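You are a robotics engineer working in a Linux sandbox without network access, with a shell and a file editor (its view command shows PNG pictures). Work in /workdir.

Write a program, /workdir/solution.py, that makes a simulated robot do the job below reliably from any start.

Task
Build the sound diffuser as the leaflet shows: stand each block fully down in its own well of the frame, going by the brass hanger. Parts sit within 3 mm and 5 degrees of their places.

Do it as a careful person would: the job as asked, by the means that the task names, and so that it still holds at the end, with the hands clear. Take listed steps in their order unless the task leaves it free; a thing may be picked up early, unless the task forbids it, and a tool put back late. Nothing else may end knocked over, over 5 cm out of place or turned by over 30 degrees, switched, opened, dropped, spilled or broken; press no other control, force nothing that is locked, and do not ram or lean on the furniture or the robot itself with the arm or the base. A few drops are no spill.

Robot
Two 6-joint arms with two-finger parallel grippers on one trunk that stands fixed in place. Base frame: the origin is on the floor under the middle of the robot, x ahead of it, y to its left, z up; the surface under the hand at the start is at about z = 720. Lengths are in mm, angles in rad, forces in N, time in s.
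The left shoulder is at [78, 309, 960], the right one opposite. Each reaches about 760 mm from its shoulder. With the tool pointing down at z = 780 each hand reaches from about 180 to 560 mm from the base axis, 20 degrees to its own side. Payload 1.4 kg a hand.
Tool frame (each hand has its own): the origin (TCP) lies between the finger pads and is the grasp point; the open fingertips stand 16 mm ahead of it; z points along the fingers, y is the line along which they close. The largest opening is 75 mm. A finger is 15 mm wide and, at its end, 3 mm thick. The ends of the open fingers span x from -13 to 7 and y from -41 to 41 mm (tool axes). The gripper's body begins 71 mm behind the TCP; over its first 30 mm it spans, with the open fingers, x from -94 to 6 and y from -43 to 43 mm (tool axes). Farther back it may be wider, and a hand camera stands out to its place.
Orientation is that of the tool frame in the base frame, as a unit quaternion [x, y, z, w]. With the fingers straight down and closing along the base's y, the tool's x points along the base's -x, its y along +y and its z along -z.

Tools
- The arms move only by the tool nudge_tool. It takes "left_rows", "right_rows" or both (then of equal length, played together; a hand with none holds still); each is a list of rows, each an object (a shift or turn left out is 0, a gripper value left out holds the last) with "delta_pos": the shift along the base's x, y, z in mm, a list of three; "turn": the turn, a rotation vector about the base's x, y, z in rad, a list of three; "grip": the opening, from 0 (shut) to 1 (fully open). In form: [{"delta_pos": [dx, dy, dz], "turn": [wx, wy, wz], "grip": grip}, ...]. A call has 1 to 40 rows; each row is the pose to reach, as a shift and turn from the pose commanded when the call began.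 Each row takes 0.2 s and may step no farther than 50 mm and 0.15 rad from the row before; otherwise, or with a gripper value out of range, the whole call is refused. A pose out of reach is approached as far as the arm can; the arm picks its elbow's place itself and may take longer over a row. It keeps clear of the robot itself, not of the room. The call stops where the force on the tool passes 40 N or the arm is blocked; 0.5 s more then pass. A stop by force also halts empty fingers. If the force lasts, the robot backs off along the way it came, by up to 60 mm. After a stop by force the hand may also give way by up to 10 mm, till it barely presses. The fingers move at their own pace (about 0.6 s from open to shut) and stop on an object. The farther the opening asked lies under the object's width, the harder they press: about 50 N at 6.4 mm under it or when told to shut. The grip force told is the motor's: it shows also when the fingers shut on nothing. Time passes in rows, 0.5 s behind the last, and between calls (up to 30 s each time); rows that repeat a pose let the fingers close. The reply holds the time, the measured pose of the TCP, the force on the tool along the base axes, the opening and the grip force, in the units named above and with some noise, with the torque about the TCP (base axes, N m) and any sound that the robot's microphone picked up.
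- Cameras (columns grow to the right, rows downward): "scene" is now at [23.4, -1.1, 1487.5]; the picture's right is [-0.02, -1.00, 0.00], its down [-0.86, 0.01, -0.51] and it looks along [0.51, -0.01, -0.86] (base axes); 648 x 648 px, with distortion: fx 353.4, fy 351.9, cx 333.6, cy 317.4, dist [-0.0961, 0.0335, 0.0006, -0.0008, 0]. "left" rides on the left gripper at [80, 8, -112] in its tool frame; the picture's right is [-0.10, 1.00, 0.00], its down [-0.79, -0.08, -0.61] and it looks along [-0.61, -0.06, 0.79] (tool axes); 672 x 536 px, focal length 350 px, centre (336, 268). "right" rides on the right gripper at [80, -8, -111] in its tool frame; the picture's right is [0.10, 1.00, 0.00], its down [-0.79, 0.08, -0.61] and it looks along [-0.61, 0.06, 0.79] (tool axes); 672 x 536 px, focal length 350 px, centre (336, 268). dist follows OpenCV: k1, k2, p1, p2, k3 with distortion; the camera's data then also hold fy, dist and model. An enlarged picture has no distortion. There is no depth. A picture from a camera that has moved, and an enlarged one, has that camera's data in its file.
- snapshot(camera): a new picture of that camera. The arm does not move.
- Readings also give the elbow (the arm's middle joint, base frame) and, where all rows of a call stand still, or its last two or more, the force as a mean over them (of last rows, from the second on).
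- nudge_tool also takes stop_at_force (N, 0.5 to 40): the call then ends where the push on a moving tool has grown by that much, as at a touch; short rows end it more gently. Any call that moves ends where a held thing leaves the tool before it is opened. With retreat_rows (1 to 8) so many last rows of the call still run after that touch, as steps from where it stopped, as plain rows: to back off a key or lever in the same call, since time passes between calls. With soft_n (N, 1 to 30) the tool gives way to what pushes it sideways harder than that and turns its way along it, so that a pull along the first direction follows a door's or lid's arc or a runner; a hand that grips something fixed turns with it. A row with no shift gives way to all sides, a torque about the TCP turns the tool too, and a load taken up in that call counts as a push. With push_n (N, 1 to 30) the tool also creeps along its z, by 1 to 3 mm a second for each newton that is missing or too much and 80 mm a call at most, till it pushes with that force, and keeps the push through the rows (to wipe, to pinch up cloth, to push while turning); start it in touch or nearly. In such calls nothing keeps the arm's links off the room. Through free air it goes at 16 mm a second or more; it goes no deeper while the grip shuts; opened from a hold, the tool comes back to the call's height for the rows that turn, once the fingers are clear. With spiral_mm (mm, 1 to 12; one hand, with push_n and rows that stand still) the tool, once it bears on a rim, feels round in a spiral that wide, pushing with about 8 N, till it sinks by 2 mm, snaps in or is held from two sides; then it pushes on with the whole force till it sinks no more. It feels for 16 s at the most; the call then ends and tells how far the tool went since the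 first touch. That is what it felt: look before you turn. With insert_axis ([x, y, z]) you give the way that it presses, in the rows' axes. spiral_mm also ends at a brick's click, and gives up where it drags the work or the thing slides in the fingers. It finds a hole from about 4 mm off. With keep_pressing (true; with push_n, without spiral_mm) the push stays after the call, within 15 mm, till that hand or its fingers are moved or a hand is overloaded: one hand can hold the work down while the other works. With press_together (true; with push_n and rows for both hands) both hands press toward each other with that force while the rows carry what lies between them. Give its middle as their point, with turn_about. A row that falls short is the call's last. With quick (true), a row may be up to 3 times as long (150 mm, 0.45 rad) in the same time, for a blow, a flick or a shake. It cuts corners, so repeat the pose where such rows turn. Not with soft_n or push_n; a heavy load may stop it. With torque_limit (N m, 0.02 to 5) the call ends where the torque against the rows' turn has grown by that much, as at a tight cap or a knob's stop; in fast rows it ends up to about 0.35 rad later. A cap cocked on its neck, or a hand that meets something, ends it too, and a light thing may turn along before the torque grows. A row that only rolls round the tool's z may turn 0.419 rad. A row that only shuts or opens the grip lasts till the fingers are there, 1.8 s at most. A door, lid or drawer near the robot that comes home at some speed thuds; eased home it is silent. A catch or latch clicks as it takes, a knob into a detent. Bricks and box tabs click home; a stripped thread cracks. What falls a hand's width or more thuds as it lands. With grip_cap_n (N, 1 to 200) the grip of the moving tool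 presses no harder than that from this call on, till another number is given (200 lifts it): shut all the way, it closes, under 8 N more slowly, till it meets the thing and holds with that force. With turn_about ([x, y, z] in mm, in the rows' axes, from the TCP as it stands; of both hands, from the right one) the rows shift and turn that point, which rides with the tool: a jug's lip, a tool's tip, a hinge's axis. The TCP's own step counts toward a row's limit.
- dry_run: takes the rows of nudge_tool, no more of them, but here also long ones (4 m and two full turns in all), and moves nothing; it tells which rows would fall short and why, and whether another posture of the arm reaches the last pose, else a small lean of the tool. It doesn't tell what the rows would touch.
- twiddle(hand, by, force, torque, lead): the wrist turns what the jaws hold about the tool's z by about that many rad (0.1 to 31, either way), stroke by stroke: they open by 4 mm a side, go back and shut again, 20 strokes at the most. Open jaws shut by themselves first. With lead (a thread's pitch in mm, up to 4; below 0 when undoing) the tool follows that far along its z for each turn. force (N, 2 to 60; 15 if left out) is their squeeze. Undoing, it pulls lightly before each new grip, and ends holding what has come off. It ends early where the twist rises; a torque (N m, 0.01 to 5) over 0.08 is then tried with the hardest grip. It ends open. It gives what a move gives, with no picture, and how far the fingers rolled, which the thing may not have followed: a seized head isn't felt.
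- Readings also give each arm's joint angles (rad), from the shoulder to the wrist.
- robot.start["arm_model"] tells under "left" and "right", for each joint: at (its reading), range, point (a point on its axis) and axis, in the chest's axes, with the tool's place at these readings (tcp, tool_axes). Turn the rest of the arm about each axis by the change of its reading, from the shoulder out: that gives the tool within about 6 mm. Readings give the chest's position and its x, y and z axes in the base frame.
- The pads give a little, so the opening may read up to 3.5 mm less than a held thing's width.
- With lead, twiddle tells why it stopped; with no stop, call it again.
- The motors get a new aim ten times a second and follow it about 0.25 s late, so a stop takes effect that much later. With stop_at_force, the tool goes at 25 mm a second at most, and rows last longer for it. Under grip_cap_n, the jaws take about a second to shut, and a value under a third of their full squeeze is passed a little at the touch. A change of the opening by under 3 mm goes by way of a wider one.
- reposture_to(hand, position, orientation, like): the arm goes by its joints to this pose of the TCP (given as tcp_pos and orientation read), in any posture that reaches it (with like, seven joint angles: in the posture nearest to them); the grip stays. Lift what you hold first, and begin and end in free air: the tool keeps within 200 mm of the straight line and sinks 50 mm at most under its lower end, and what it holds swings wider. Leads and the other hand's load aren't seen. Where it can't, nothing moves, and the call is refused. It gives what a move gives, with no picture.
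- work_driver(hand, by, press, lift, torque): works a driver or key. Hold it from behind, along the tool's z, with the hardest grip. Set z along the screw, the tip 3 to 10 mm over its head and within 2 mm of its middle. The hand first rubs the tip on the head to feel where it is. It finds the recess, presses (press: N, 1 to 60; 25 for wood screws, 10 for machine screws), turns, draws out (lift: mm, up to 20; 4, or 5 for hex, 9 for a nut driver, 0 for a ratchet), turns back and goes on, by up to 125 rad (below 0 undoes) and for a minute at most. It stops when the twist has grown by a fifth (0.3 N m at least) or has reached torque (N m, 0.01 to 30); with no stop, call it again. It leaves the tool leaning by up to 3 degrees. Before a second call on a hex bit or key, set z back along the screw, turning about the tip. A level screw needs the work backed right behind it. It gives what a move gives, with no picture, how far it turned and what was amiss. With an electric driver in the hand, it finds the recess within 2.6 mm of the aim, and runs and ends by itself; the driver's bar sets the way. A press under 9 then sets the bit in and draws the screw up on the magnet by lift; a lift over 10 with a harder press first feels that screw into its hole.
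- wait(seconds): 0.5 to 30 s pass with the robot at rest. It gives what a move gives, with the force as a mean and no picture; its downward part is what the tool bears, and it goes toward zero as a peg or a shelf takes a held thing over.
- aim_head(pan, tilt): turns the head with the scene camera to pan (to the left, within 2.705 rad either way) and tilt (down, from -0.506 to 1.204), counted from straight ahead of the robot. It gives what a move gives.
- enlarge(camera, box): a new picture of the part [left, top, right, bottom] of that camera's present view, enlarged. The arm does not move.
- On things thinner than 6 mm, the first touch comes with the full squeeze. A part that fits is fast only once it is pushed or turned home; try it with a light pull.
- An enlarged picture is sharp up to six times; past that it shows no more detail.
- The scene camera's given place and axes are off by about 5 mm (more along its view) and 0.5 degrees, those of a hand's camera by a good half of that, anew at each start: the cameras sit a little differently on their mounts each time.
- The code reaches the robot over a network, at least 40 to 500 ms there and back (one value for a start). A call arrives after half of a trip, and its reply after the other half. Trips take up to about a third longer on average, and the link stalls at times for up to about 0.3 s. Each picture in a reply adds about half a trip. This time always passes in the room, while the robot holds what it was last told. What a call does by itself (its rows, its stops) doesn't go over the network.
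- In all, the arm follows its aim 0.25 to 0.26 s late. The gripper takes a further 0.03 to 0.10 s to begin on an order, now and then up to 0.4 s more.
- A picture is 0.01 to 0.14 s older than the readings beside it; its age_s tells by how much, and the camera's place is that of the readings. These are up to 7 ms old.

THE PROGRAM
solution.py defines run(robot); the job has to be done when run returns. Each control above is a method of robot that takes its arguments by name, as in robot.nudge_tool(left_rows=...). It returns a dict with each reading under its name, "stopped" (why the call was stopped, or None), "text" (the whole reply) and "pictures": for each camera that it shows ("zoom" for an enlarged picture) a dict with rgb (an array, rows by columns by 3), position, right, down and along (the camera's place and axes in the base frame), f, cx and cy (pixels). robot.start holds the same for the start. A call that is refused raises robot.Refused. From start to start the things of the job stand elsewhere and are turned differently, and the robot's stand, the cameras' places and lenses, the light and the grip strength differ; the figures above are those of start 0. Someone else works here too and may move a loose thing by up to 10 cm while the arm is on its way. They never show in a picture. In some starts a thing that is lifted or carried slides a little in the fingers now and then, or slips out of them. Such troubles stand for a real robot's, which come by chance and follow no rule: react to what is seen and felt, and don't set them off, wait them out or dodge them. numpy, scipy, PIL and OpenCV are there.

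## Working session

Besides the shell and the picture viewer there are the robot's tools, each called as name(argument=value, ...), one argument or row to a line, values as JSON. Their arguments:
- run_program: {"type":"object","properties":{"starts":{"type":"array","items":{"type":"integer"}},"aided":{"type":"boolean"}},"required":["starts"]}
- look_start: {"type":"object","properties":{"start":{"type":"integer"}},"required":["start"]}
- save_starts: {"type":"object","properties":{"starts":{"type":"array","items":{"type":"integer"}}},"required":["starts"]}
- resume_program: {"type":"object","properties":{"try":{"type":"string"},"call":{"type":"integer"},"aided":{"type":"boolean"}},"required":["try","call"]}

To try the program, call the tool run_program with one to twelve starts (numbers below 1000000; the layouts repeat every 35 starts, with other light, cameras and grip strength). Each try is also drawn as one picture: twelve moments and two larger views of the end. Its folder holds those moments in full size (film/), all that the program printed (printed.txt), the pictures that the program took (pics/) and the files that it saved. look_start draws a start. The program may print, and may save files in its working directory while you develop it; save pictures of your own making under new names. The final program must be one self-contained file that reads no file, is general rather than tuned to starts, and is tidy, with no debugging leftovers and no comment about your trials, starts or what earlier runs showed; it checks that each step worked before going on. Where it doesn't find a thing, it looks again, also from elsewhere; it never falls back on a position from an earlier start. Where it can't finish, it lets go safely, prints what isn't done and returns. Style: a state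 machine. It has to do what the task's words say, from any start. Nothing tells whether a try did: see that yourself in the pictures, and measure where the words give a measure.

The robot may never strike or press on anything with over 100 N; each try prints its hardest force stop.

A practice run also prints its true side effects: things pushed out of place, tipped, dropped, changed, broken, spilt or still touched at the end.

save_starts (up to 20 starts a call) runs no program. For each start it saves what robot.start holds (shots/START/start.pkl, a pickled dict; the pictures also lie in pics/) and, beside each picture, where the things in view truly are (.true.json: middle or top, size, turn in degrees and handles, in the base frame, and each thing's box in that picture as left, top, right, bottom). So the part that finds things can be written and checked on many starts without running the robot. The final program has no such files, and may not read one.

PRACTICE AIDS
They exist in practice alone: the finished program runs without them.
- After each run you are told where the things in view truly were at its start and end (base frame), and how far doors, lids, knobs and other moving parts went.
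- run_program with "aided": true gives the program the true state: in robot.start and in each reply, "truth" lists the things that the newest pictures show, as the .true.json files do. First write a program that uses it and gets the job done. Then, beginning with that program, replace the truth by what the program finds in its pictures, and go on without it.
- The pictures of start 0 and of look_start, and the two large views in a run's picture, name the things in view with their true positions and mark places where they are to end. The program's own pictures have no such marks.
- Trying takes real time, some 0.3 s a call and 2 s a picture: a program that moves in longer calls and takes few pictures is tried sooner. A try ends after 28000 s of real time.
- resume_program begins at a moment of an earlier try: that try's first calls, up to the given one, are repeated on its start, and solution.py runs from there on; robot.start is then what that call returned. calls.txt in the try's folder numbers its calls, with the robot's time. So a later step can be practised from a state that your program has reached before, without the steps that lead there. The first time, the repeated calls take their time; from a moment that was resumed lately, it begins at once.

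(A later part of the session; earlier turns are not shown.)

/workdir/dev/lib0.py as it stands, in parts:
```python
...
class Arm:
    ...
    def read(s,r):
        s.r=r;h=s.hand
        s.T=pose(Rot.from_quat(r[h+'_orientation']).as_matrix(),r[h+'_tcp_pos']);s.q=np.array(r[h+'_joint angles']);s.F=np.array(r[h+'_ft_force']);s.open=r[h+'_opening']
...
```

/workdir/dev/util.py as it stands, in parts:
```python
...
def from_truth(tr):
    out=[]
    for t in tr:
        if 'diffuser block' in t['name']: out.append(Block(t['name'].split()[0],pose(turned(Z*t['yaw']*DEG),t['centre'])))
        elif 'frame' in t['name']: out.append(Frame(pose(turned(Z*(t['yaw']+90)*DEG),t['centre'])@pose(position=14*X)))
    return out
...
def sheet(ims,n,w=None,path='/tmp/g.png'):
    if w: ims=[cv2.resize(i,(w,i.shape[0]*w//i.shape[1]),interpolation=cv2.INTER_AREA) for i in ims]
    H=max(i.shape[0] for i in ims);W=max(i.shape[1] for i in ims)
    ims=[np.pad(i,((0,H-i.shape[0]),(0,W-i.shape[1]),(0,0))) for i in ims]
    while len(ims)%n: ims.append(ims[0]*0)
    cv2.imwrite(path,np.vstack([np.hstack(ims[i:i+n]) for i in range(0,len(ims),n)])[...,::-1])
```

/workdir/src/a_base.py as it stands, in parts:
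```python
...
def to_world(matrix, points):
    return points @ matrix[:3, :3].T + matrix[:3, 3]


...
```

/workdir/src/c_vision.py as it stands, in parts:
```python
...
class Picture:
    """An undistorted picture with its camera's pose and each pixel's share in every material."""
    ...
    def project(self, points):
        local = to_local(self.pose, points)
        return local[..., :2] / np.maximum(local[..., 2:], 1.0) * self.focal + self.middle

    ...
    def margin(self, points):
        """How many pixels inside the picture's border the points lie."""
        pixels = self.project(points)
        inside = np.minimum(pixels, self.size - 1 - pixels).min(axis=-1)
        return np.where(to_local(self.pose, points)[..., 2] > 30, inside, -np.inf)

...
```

```bash
cd /workdir && cat solution.py dev/t1.py dev/t6.py dev/t7.py; cat shots/0/*.true.json | head -120; ls shots/0 shots/0/pics
```

```text
import numpy as np, pickle, cv2
from scipy.spatial.transform import Rotation as Rot
np.set_printoptions(precision=2,suppress=True,linewidth=170)
SIDE={'left':1,'right':-1}
def pose(R=None,p=(0,0,0)):
    T=np.eye(4)
    if R is not None:T[:3,:3]=R
    T[:3,3]=p;return T
def rot(v): return Rot.from_rotvec(v).as_matrix()
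def rvec(R): return Rot.from_matrix(R).as_rotvec()
def tool(yaw,lean):
    return rot([0,0,np.radians(yaw)])@rot([0,-np.radians(lean),0])@np.diag([-1.,1,-1])
def ik(hand,T):
    s=SIDE[hand];R=T[:3,:3]
    W=T[:3,3]-166.3*R[:,2]-44*R[:,0]-np.array([60,300*s,960])
    az=np.arctan2(W[1],W[0]);r=np.hypot(*W[:2])-20
    L=rot([0,0,-az])@R
    pitch=np.arctan2(-L[2,2],L[0,2]);sw=np.arcsin(L[1,2]);roll=np.arctan2(L[1,0],L[1,1])
    a=r-74*np.cos(pitch);b=W[2]+74*np.sin(pitch);d=np.hypot(a,b)
    if d>516: return None
    q1=np.arctan2(a,b)-np.arccos((264**2+d*d-252.24**2)/(2*264*d))
    q3=np.pi-np.arccos((264**2+252.24**2-d*d)/(2*264*252.24))+np.arctan2(60,245)
    return np.array([-s*az,q1,0,q3,pitch-q1-q3+np.pi/2,np.pi/2+s*sw,-s*roll])
class Arm:
    def __init__(s,robot,hand):
        s.robot=robot;s.hand=hand;s.read(robot.start);s.cmd=s.T.copy()
    def read(s,r):
        s.r=r;h=s.hand
        s.T=pose(Rot.from_quat(r[h+'_orientation']).as_matrix(),r[h+'_tcp_pos']);s.q=np.array(r[h+'_joint angles']);s.F=np.array(r[h+'_ft_force']);s.open=r[h+'_opening']
    def move(s,T,step=30,astep=0.1,hold=0,grip=None,**kw):
        d=T[:3,3]-s.cmd[:3,3];w=rvec(T[:3,:3]@s.cmd[:3,:3].T)
        n=max(1,int(np.ceil(max(np.linalg.norm(d)/step,np.linalg.norm(w)/astep))))
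        rows=[{'delta_pos':(d*min(i,n)/n).tolist(),'turn':(w*min(i,n)/n).tolist()} for i in range(1,n+1+hold)]
        if grip is not None:
            for r in rows:r['grip']=grip
        r=s.robot.nudge_tool(**{s.hand+'_rows':rows},**kw)
        s.read(r);s.cmd=T.copy()
        if r['stopped']: print('STOP',r['stopped'])
        return r
    def err(s):
        return np.r_[s.T[:3,3]-s.cmd[:3,3],np.degrees(rvec(s.T[:3,:3]@s.cmd[:3,:3].T))]
def zoom(robot,P,half,sc=None):
    sc=sc or robot.start['pictures']['scene']
    c=np.array([sc['right'],sc['down'],sc['along']])@(np.array(P)-sc['position']);u=c[0]/c[2]*sc['f']+sc['cx'];v=c[1]/c[2]*sc['f']+sc['cy']
    return robot.enlarge(camera='scene',box=[u-half,v-half,u+half,v+half])['pictures']['zoom']
def run(robot):
    R=Arm(robot,'right');log=[]
    def rec(name,pic=True,box=None):
        p=None
        if pic: p=robot.enlarge(camera='right',box=box)['pictures']['zoom'] if box else robot.snapshot(camera='right')['pictures']['right']
        log.append(dict(hand='right',name=name,cmd=R.cmd,T=R.T,q=R.q,F=R.F,open=R.open,pic=p))
        print(name,R.err(),R.F,R.open,R.r['right_grasp_force'],R.r['time_s'])
    def rel(d,w=(0,0,0),**kw):
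        T=R.cmd.copy();T[:3,3]+=d;T[:3,:3]=rot(np.radians(w))@T[:3,:3];return R.move(T,**kw)
    R.move(pose(tool(0,0),[250,-400,900]),hold=2)
    for g in (1,0.6,0.2):
        R.move(R.cmd,grip=g);rec('fingers',box=[40,60,632,532])
    R.move(pose(tool(0,10),[490,-127,870]),hold=2,grip=1);rec('frame')
    for ax in range(3):
        for s in (1,1,1,1,-1,-1,-1,-1,-1,-1,-1,-1,4):
            rel(np.eye(3)[ax]*s*1.5);rec(f'step{ax}{s:+d}')
    for s in (1,1,1,-1,-1,-1,-1,-1,-1,3):
        rel([0,0,0],[0,0,s]);rec(f'yaw{s:+d}')
    R.move(pose(tool(-10,15),[342,-272,870]),hold=2);rec('pre')
    R.move(pose(tool(-10,15),[342,-272,810]),hold=2);rec('pre2',box=[186,0,486,240])
    R.move(pose(tool(-10,15),[342,-272,778]),hold=2,step=10);rec('at',box=[186,60,486,300])
    R.move(R.cmd,grip=0);rec('shut',box=[186,60,486,300])
    rel([0,0,60],hold=2);rec('lift',box=[186,60,486,300])
    log[-1]['scene']=zoom(robot,R.T[:3,3],55)
    r=rel([0,0,-75],step=5,stop_at_force=8);print(r['text'][:700]);rec('touch',False)
    R.cmd=R.T.copy()
    rel([0,0,0],hold=2);rec('hold',False)
    rel([0,0,30],hold=2);rec('up30',False)
    r=rel([0,0,-25],hold=2);rec('dn25',False)
    r=rel([0,0,0],hold=6,push_n=8);print(r['text'][:700]);rec('push',False)
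    rel([0,0,0],hold=2);rec('hold',False)
    rel([0,0,30],hold=2);rec('up30',False)
    rel([0,0,-28],hold=2);rec('dn28',False)
    for i in range(6):
        rel([0,0,-2],hold=2);rec('dn2',False)
    rel([0,0,8]);R.move(R.cmd,grip=1);rel([0,0,80]);rec('end')
    pickle.dump(log,open('log.pkl','wb'))
exec(open('/workdir/dev/util.py').read())
M=pickle.load(open('dev/mounts.pkl','rb'));G={h:Gripper(SIDE[h]) for h in SIDE}
res=[];ims=[];R={}
def stats(p,th,tag):
    for t in th:
        o=in_view(p,t,th);o=o[o.kinds!=FACE]
        if len(o)<10:continue
        off,st=find_edges(p,t.colour,o,3);mm=off/p.scale(o.points);l=to_local(t.pose,o.points)
        lev=np.where(l[:,2]>t.half[2]-2,'top',np.where(l[:,2]<2-t.half[2],'bot','side'))
        for k,lv,m,s_,ll,ow in zip(o.kinds,lev,mm,st,l,o.outward):
            if s_>.15:R.setdefault((tag,t.colour=='wood',int(k),str(lv)),[]).append(m)
def handfit(s,h,th):
    p=Picture(h['pic']);m=M[s,h['hand']];Tr=h['T'];p.pose=Tr@m
    p.block_out([to_world(Tr,x) for x in G[h['hand']].hulls(75)[:2]+G[h['hand']].hulls(75)[4:]],3)
    cam=twists(to_world(Tr,np.array([-44,0,-100.])),8*np.eye(3),2.5*DEG*np.eye(3))
    f=Fit([p],th,[([p],cam)]);f.search(p,th);f.refine()
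    st={t:t.pose for t in th}
    f=Fit([p],th,[([p],cam)]+[([t],t.freedom(.3,.3*DEG)) for t in th[1:]]);f.refine((2,2))
    ag=np.array([agreement([p],t,th) for t in th]);q=(ag[:,0]@ag[:,1])/max(1,ag[:,1].sum())
    T=p.pose@inverse(m)
    if q>.8:stats(p,th,'hand')
    if q<.75:ims.append(draw(p,th))
    for t in th:t.pose=st[t]
    return dict(s=s,hand=h['hand'],name=h['name'],q=h['q'],T=Tr,true=T,ok=q,n=ag[:,1].sum(),cmd=h['cmd'],doubt=f.doubt(p,th[0],T[:3,3]))
if __name__=='__main__':
  for s in S:
    d=pickle.load(open(f'runs/005_start{s}/log.pkl','rb'))
    th=from_truth(d['truth']);P=[Picture(t) for t in d['tiles']];T0=P[0].pose
    cam=twists(P[0].centre,10*np.eye(3),0.6*DEG*np.eye(3))
    f=Fit(P,th,[(P,cam)]);f.search(P[1],th);f.refine()
    f=Fit(P,th,[(P,cam)]+[([t],t.freedom(.4,.4*DEG)) for t in th]);f.refine((3,2,2))
    for p in P:stats(p,th,'scene')
    sh,tu=difference(T0,P[0].pose)
    r=[handfit(s,h,th) for h in d['hand']];res+=r
    if 0:print(s,'cam',sh@T0[:3,:3],tu@T0[:3,:3]/DEG,'%.2f'%agreement(P,th[0],th)[0],np.array([x['ok'] for x in r]))
    if s==0:
        L=pickle.load(open('runs/006_start0/log.pkl','rb'))
        pickle.dump([handfit(0,h,th) for h in L[3:53]],open('dev/steps.pkl','wb'))
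  pickle.dump(res,open('dev/armfit.pkl','wb'))
  for k in sorted(R,key=str):
      if k[0]=='hand':
        k2=('scene',)+k[1:];print(k[1:],len(R[k]),'%.2f +- %.2f'%(np.median(R[k]),np.std(R[k])),'| scene %.2f'%np.median(R.get(k2,[0])))
  if ims:sheet(ims[:12],4,448)
exec(open('/workdir/dev/util.py').read())
from scipy.optimize import minimize
from scipy.linalg import block_diag
st=pickle.load(open('shots/0/start.pkl','rb'));K={h:Linkage(h,st) for h in SIDE}
res=[r for r in pickle.load(open('dev/armfit.pkl','rb')) if r['ok']>.8]
def at(B,p): return np.r_[B[:3]+np.cross(B[3:].T,p).T,B[3:]/DEG]
def groups(r):
    k=K[r['hand']];T=r['T'];a,P,A=k.solve(T);J=k.jacobian(T)*DEG;p=T[:3,3]
    g={f'j{i}':J[:,i:i+1] for i in range(6)}
    g['baseshift']=twists(P[0],np.eye(3));g['basetilt']=twists(P[0],(),[X*DEG,Y*DEG])
    d=unit(np.diff(P[1:5],axis=0))
    g['len']=twists(p,d);g['side']=twists(p,[A[1]])
    g['twist']=np.hstack([twists(P[i+1],(),[d[i]*DEG,np.cross(d[i],A[1])*DEG]) for i in range(3)])
    g['toolshift']=twists(p,T[:3,:3].T);g['toolturn']=twists(p,(),T[:3,:3].T*DEG)
    g['gain']=J*(a-np.array([0,.6,1.3,1,1.57,0]))
    g['sag']=J[:,1:4]*np.array([length((P[4]-P[i])[:2])/400 for i in (1,2,3)])
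    n={'n1':J[:,:1],'n234':J[:,1:4],'n56':J[:,4:],'ns':twists(p,np.eye(3))}
    return {k:at(v,p) for k,v in g.items()},{k:at(v,p) for k,v in n.items()}
sets={}
for r in res:
    sh,tu=difference(r['T'],r['true']);g,n=groups(r)
    sets.setdefault((r['s'],r['hand']),[]).append((np.r_[sh,tu/DEG],g,n,np.r_[r['doubt'][:3],r['doubt'][3:]/DEG]))
names=list(g)+list(n);pre=[]
for v in sets.values():
    y=np.concatenate([e[0] for e in v]);Ks=[]
    for k in g:B=np.vstack([e[1][k] for e in v]);Ks.append(B@B.T)
    for k in n:Ks.append(block_diag(*[e[2][k]@e[2][k].T for e in v]))
    pre.append((y,np.array(Ks),np.diag(np.concatenate([e[3] for e in v])**2)))
def nll(x):
    t=0
    for y,Ks,N in pre:
        C=np.tensordot(np.exp(2*x),Ks,1)+N;t+=y@np.linalg.solve(C,y)+np.linalg.slogdet(C)[1]
    return t
x=minimize(nll,np.zeros(len(names))-.5,method='L-BFGS-B',bounds=[(-5,3)]*len(names)).x
print({k:round(float(v),2) for k,v in zip(names,np.exp(x))})
E={}
for y,Ks,N in pre:
    C=np.tensordot(np.exp(2*x),Ks,1)+N
    for i in range(len(y)//6):
        a=slice(0,6*i);b=slice(6*i,6*i+6)
        E.setdefault(min(i,3),[]).append(y[b]-(C[b,a]@np.linalg.solve(C[a,a],y[a]) if i else 0))
for i in E:print(i,'mean',np.mean(E[i],0),'rms',np.sqrt(np.mean(np.square(E[i]),0)),'max',np.abs(E[i]).max(0))
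exec(open('/workdir/dev/util.py').read())
st=pickle.load(open('shots/0/start.pkl','rb'));K={h:Linkage(h,st) for h in SIDE}
L=pickle.load(open('runs/006_start0/log.pkl','rb'))[3:53]
c=np.array([K['right'].solve(e['cmd'])[0] for e in L])/DEG;q=np.array([np.delete(e['q'],2) for e in L])/DEG
im=np.full((900,1100,3),255,'uint8')
for j in range(6):
    m=c[:,j].mean();k=[50,25,15,25,50,18][j]
    for a,col in ((c,(255,0,0)),(q,(0,0,255))):
        P=np.c_[20+np.arange(len(L))*21,75+150*j-(a[:,j]-m)*k].astype(int);cv2.polylines(im,[P],False,col,1,cv2.LINE_AA)
        for p in P:cv2.circle(im,tuple(p),2,col,-1)
    cv2.putText(im,f'J{j+1} {k}px/deg',(5,150*j+15),0,.5,(0,0,0))
cv2.imwrite('/tmp/g.png',im[...,::-1])
for s in S[:8]:
    d=pickle.load(open(f'runs/005_start{s}/log.pkl','rb'));H=[h for h in d['hand'] if h['hand']=='right']
    c=np.array([K['right'].solve(e['cmd'])[0] for e in H])/DEG;q=np.array([np.delete(e['q'],2) for e in H])/DEG
    lag=((c-q)[1:]*np.sign(np.diff(c,axis=0)));print(s,np.median(lag,0),lag.std(0),(c-q).mean(0))
shots/0:
pics
start.pkl

shots/0/pics:
000_left.json
000_left.png
000_left.true.json
000_right.json
000_right.png
000_right.true.json
000_scene.json
000_scene.png
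000_scene.true.jsoncat: 'shots/0/*.true.json': No such file or directory
```

View /workdir/start0/pics/000_scene.png

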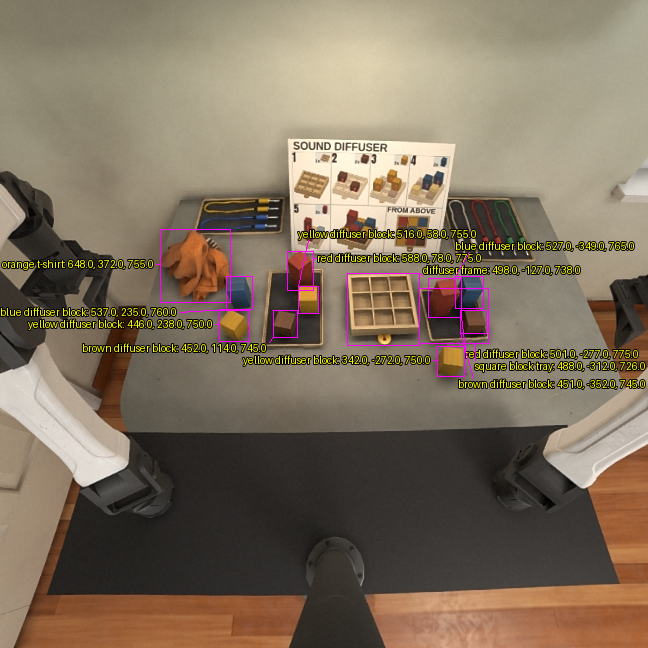

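```bash
cd /workdir && cat > dev/v1.py <<'E'
exec(open('/workdir/dev/util.py').read())
ims=[]
for s in [0,3,14,17]:
    d=pickle.load(open(f'runs/005_start{s}/log.pkl','rb'))
    ims+=[t['rgb'] for t in d['tiles']]+[d['leaf']['rgb']]
    print(s,[(t['rgb'].shape,round(t['f']),round(t['cx']),round(t['cy'])) for t in d['tiles']+[d['leaf']]])
sheet(ims,3,480)
print([ (t['name'],t['centre'],t.get('size'),t['yaw']) for t in d['truth']])
E
python3 dev/v1.py; cat shots/0/pics/000_scene.true.json | head -50; cat shots/0/pics/000_scene.json
```

```text
0 [((648, 648, 3), 966, 484, 349), ((648, 648, 3), 948, -19, 357), ((648, 648, 3), 1137, 228, 716)]
3 [((648, 648, 3), 956, 570, 444), ((648, 648, 3), 949, 65, 508), ((648, 648, 3), 1114, 368, 866)]
14 [((648, 648, 3), 953, 638, 377), ((648, 648, 3), 957, 144, 489), ((648, 648, 3), 1119, 488, 808)]
17 [((648, 648, 3), 949, 696, 304), ((648, 648, 3), 964, 212, 459), ((648, 648, 3), 1124, 590, 741)]
{"time_s": 0.0, "things": [{"name": "diffuser frame", "centre": [498.0, -127.0, 738.0], "size": [165.0, 193.0, 36.0], "yaw": -89.0, "tilt": 0, "foot_top_z": [720.0, 756.0], "box": [347, 273, 419, 345]}, {"name": "red diffuser block", "centre": [588.0, 78.0, 775.0], "size": [45.0, 45.0, 100.0], "yaw": 44.0, "tilt": 0, "foot_top_z": [725.0, 825.0], "box": [287, 251, 313, 290]}, {"name": "yellow diffuser block", "centre": [446.0, 238.0, 750.0], "size": [45.0, 45.0, 60.0], "yaw": -30.0, "tilt": 0, "foot_top_z": [720.0, 780.0], "box": [219, 310, 249, 341]}, {"name": "blue diffuser block", "centre": [537.0, 235.0, 760.0], "size": [45.0, 45.0, 80.0], "yaw": 94.0, "tilt": 0, "foot_top_z": [720.0, 800.0], "box": [226, 276, 252, 309]}, {"name": "brown diffuser block", "centre": [452.0, 114.0, 745.0], "size": [45.0, 45.0, 40.0], "yaw": 167.0, "tilt":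 0, "foot_top_z": [725.0, 765.0], "box": [273, 310, 297, 337]}, {"name": "blue diffuser block", "centre": [527.0, -349.0, 765.0], "size": [45.0, 45.0, 80.0], "yaw": -88.0, "tilt": 0, "foot_top_z": [725.0, 805.0], "box": [455, 276, 483, 308]}, {"name": "yellow diffuser block", "centre": [342.0, -272.0, 750.0], "size": [45.0, 45.0, 60.0], "yaw": -10.0, "tilt": 0, "foot_top_z": [720.0, 780.0], "box": [437, 346, 464, 376]}, {"name": "yellow diffuser block", "centre": [516.0, 58.0, 755.0], "size": [45.0, 45.0, 60.0], "yaw": -90.0, "tilt": 0, "foot_top_z": [725.0, 785.0], "box": [298, 286, 318, 313]}, {"name": "red diffuser block", "centre": [501.0, -277.0, 775.0], "size": [45.0, 45.0, 100.0], "yaw": 100.0, "tilt": 0, "foot_top_z": [725.0, 825.0], "box": [428, 278, 461, 317]}, {"name": "brown diffuser block", "centre": [451.0, -352.0, 745.0], "size": [45.0, 45.0, 40.0], "yaw": -88.0, "tilt": 0, "foot_top_z": [725.0, 765.0], "box": [460, 310, 486, 333]}, {"name": "orange t-shirt", "centre": [648.0, 372.0, 755.0], "corners": [[585.0, 269.0, 727.0], [733.0, 333.0, 730.0], [716.0, 480.0, 724.0], [548.0, 400.0, 726.0]], "top_z": 848.0, "own_corners": [[653.0, 452.0, 722.0], [671.0, 377.0, 721.0], [550.0, 355.0, 721.0], [721.0, 432.0, 723.0]], "lies_open": 0.17, "neck": [596.0, 280.0, 722.0], "box": [160, 229, 230, 302]}, {"name": "square block tray", "centre": [488.0, -312.0, 726.0], "size": [150.0, 160.0, 12.0], "yaw": -88.0, "tilt": 0, "foot_top_z": [720.0, 732.0], "box": [419, 288, 488, 343]}]}{"position": [23.4, -1.1, 1487.5], "right": [-0.0173, -0.9999, 0.0], "down": [-0.8589, 0.0148, -0.512], "along": [0.5119, -0.0088, -0.859], "f": 353.4, "cx": 333.6, "cy": 317.4, "fy": 351.9, "dist": [-0.0961, 0.0335, 0.0006, -0.0008, 0], "model": "radial", "age_s": 0.082}Traceback (most recent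 call last):
  File "/workdir/dev/v1.py", line 8, in <module>
    print([ (t['name'],t['centre'],t.get('size'),t['yaw']) for t in d['truth']])
                                                 ~^^^^^^^
KeyError: 'yaw'
```

View /tmp/g.png

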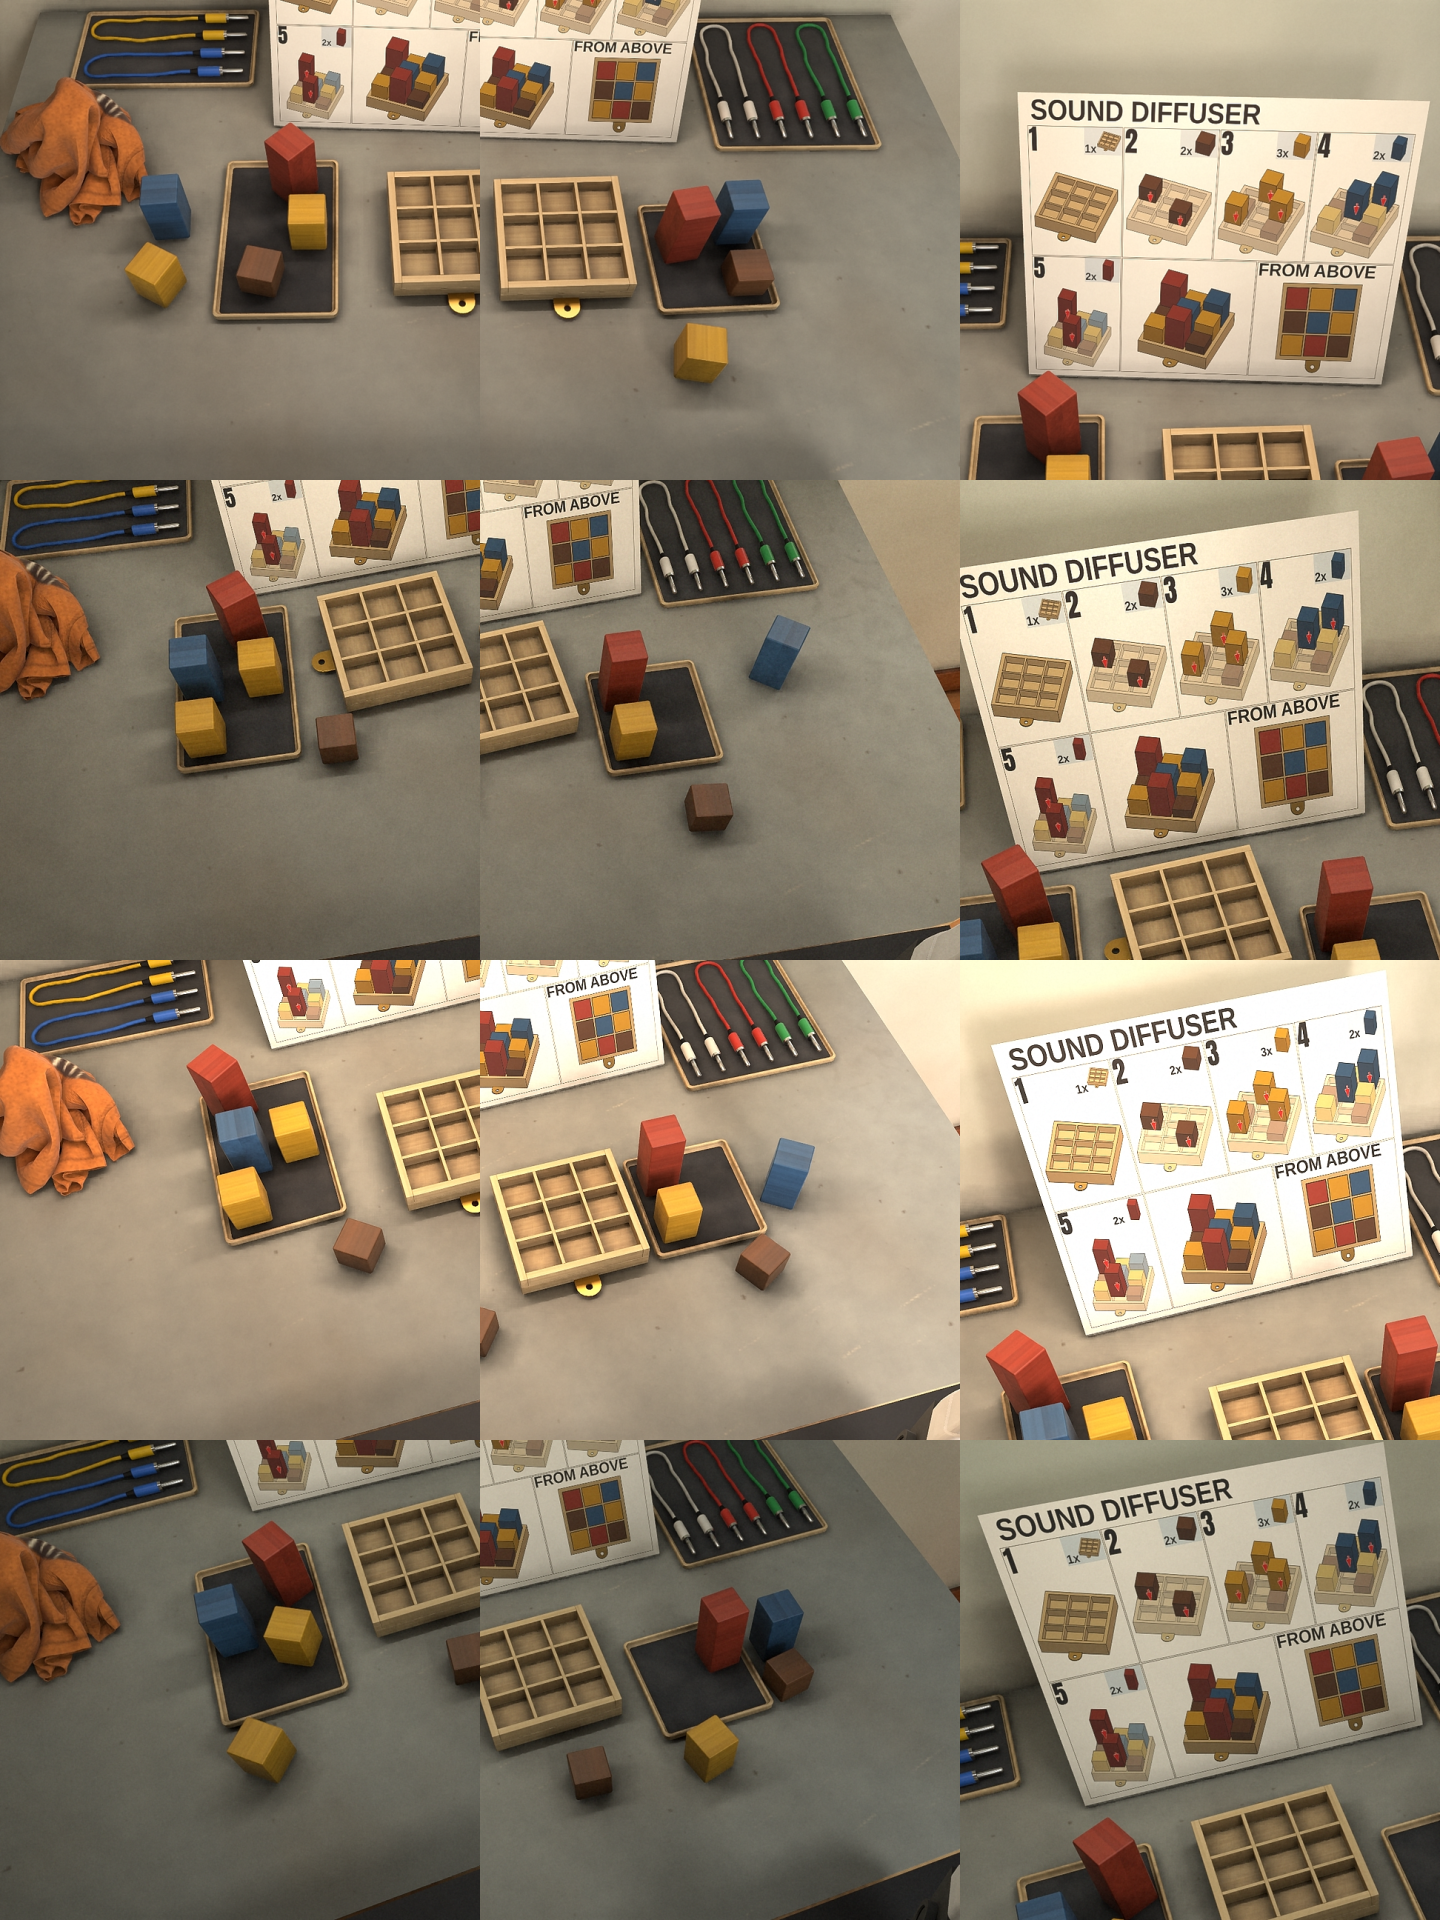

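```bash
cd /workdir && python3 dev/t7.py; python3 -c "import cv2,scipy,numpy,sys;print(cv2.__version__,scipy.__version__,numpy.__version__,sys.version)"
cat > dev/v2.py <<'E'
exec(open('/workdir/dev/util.py').read())
ims=[]
col={'brown':(110,60,30),'yellow':(255,220,0),'blue':(0,80,255),'red':(255,0,0),'wood':(220,190,140),'cloth':(255,120,0),'grey':(128,128,128)}
for s in S:
    d=pickle.load(open(f'runs/005_start{s}/log.pkl','rb'))
    th=from_truth(d['truth']);P=[Picture(t) for t in d['tiles']]
    h=to_world(th[0].pose,np.array([-96,0,-16.]))
    p=max(P,key=lambda p:p.margin(h));u,v=p.project(h).astype(int)
    c=sum(p.shares[k][...,None]*np.array(v_) for k,v_ in col.items())
    for a in (p.rgb,c): ims.append(cv2.resize(np.pad(a,((50,50),(50,50),(0,0)))[v:v+100,u:u+100].astype('uint8'),None,fx=2,fy=2))
    st=pickle.load(open(f'shots/{s}/start.pkl','rb'));print(s,st['head pan, tilt'],st['chest position'],st['pictures']['scene']['f'],st['pictures']['scene'].get('dist'),st['pictures']['scene'].get('model'),st['left_tcp_pos'],st['right_tcp_pos'])
sheet(ims,6)
E
python3 dev/v2.py
```

```text
0 [-0.09  0.24  0.31  0.8   0.39  0.57] [0.07 0.28 0.64 0.42 0.09 0.09] [-0.04  0.3  -0.46  0.24  0.18  0.3 ]
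1 [-0.    0.47  0.47  0.38  0.43  0.58] [0.09 0.61 1.1  0.68 0.17 0.1 ] [-0.02  0.49 -0.83  0.37  0.32  0.41]
2 [0.08 0.38 0.36 0.6  0.49 0.64] [0.11 0.2  0.35 0.26 0.19 0.07] [ 0.09  0.31 -0.4   0.3   0.31  0.42]
3 [ 0.05 -0.15 -1.    0.29  0.45  0.43] [0.1  0.31 0.7  0.88 0.31 0.15] [ 0.03  0.01  0.36 -0.34  0.25  0.03]
4 [0.02 0.19 0.04 0.29 0.45 0.57] [0.12 0.26 0.47 0.36 0.16 0.1 ] [ 0.08  0.04 -0.16  0.11  0.28  0.1 ]
7 [0.01 0.48 0.5  0.75 0.27 0.48] [0.19 0.18 0.32 0.25 0.17 0.24] [-0.09  0.13 -0.09  0.03  0.19  0.04]
9 [0.04 0.33 0.11 0.57 0.47 0.61] [0.09 0.29 0.64 0.44 0.18 0.29] [-0.06  0.05 -0.01 -0.16  0.26  0.35]
10 [-0.14  0.19  0.28  0.32  0.51  0.57] [0.1  0.27 0.44 0.46 0.17 0.25] [-0.02  0.05  0.08 -0.18  0.33  0.52]
4.12.0 1.16.1 2.3.5 3.13.15 (main, Aug  5 2026, 12:25:43) [GCC 15.3.0]
0 [-0.017, 1.033] [-0.1, -0.1, 960.0] 353.4 [-0.1   0.03  0.   -0.    0.  ] radial [361.6, 479.2, 944.9] [288.4, -567.4, 945.6]
1 [-0.209, 1.044] [0.0, 0.1, 960.0] 306.3 [-0.1   0.03  0.   -0.    0.  ] radial [284.9, 426.4, 971.7] [290.6, -164.6, 999.3]
2 [-0.283, 1.121] [0.0, -0.0, 960.0] 301.6 [-0.1   0.03  0.   -0.    0.  ] radial [377.2, 446.6, 944.3] [305.7, -253.8, 975.6]
3 [-0.15, 1.138] [0.1, 0.1, 960.0] 353.4 [-0.1   0.03  0.   -0.    0.  ] radial [350.8, 495.5, 944.9] [392.6, -263.7, 946.3]
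4 [-0.248, 0.916] [-0.0, 0.0, 960.1] 269.8 [-0.1   0.03  0.   -0.    0.  ] radial [340.4, 506.8, 945.4] [312.6, -539.0, 945.1]
7 [-0.052, 1.068] [0.0, -0.1, 960.0] 372.0 [-0.1   0.03  0.   -0.    0.  ] radial [359.0, 483.4, 945.4] [292.1, -563.0, 945.7]
9 [0.03, 0.909] [-0.0, -0.2, 960.1] 372.7 [-0.1   0.03  0.   -0.    0.  ] radial [268.7, 453.6, 974.2] [253.0, -470.6, 1000.7]
10 [-0.286, 1.079] [-0.1, 0.1, 960.0] 361.3 [-0.1   0.03  0.   -0.    0.  ] radial [371.8, 461.4, 945.1] [316.4, -236.7, 1016.4]
13 [-0.155, 1.047] [0.0, -0.0, 960.1] 278.1 [-0.1   0.03  0.   -0.    0.  ] radial [321.4, 91.4, 945.3] [306.7, -250.8, 1027.7]
14 [-0.264, 1.103] [0.1, 0.1, 960.1] 370.8 [-0.1   0.03  0.   -0.    0.  ] radial [287.7, 414.5, 969.4] [356.3, -305.5, 946.3]
17 [-0.363, 1.066] [-0.0, -0.0, 960.1] 321.8 [-0.1   0.03  0.   -0.    0.  ] radial [377.4, 443.2, 944.4] [210.9, -513.2, 975.9]
19 [-0.25, 1.126] [-0.1, 0.1, 959.9] 268.0 [-0.1   0.03  0.   -0.    0.  ] radial [286.4, 424.4, 1017.9] [229.8, -494.3, 1024.8]
```

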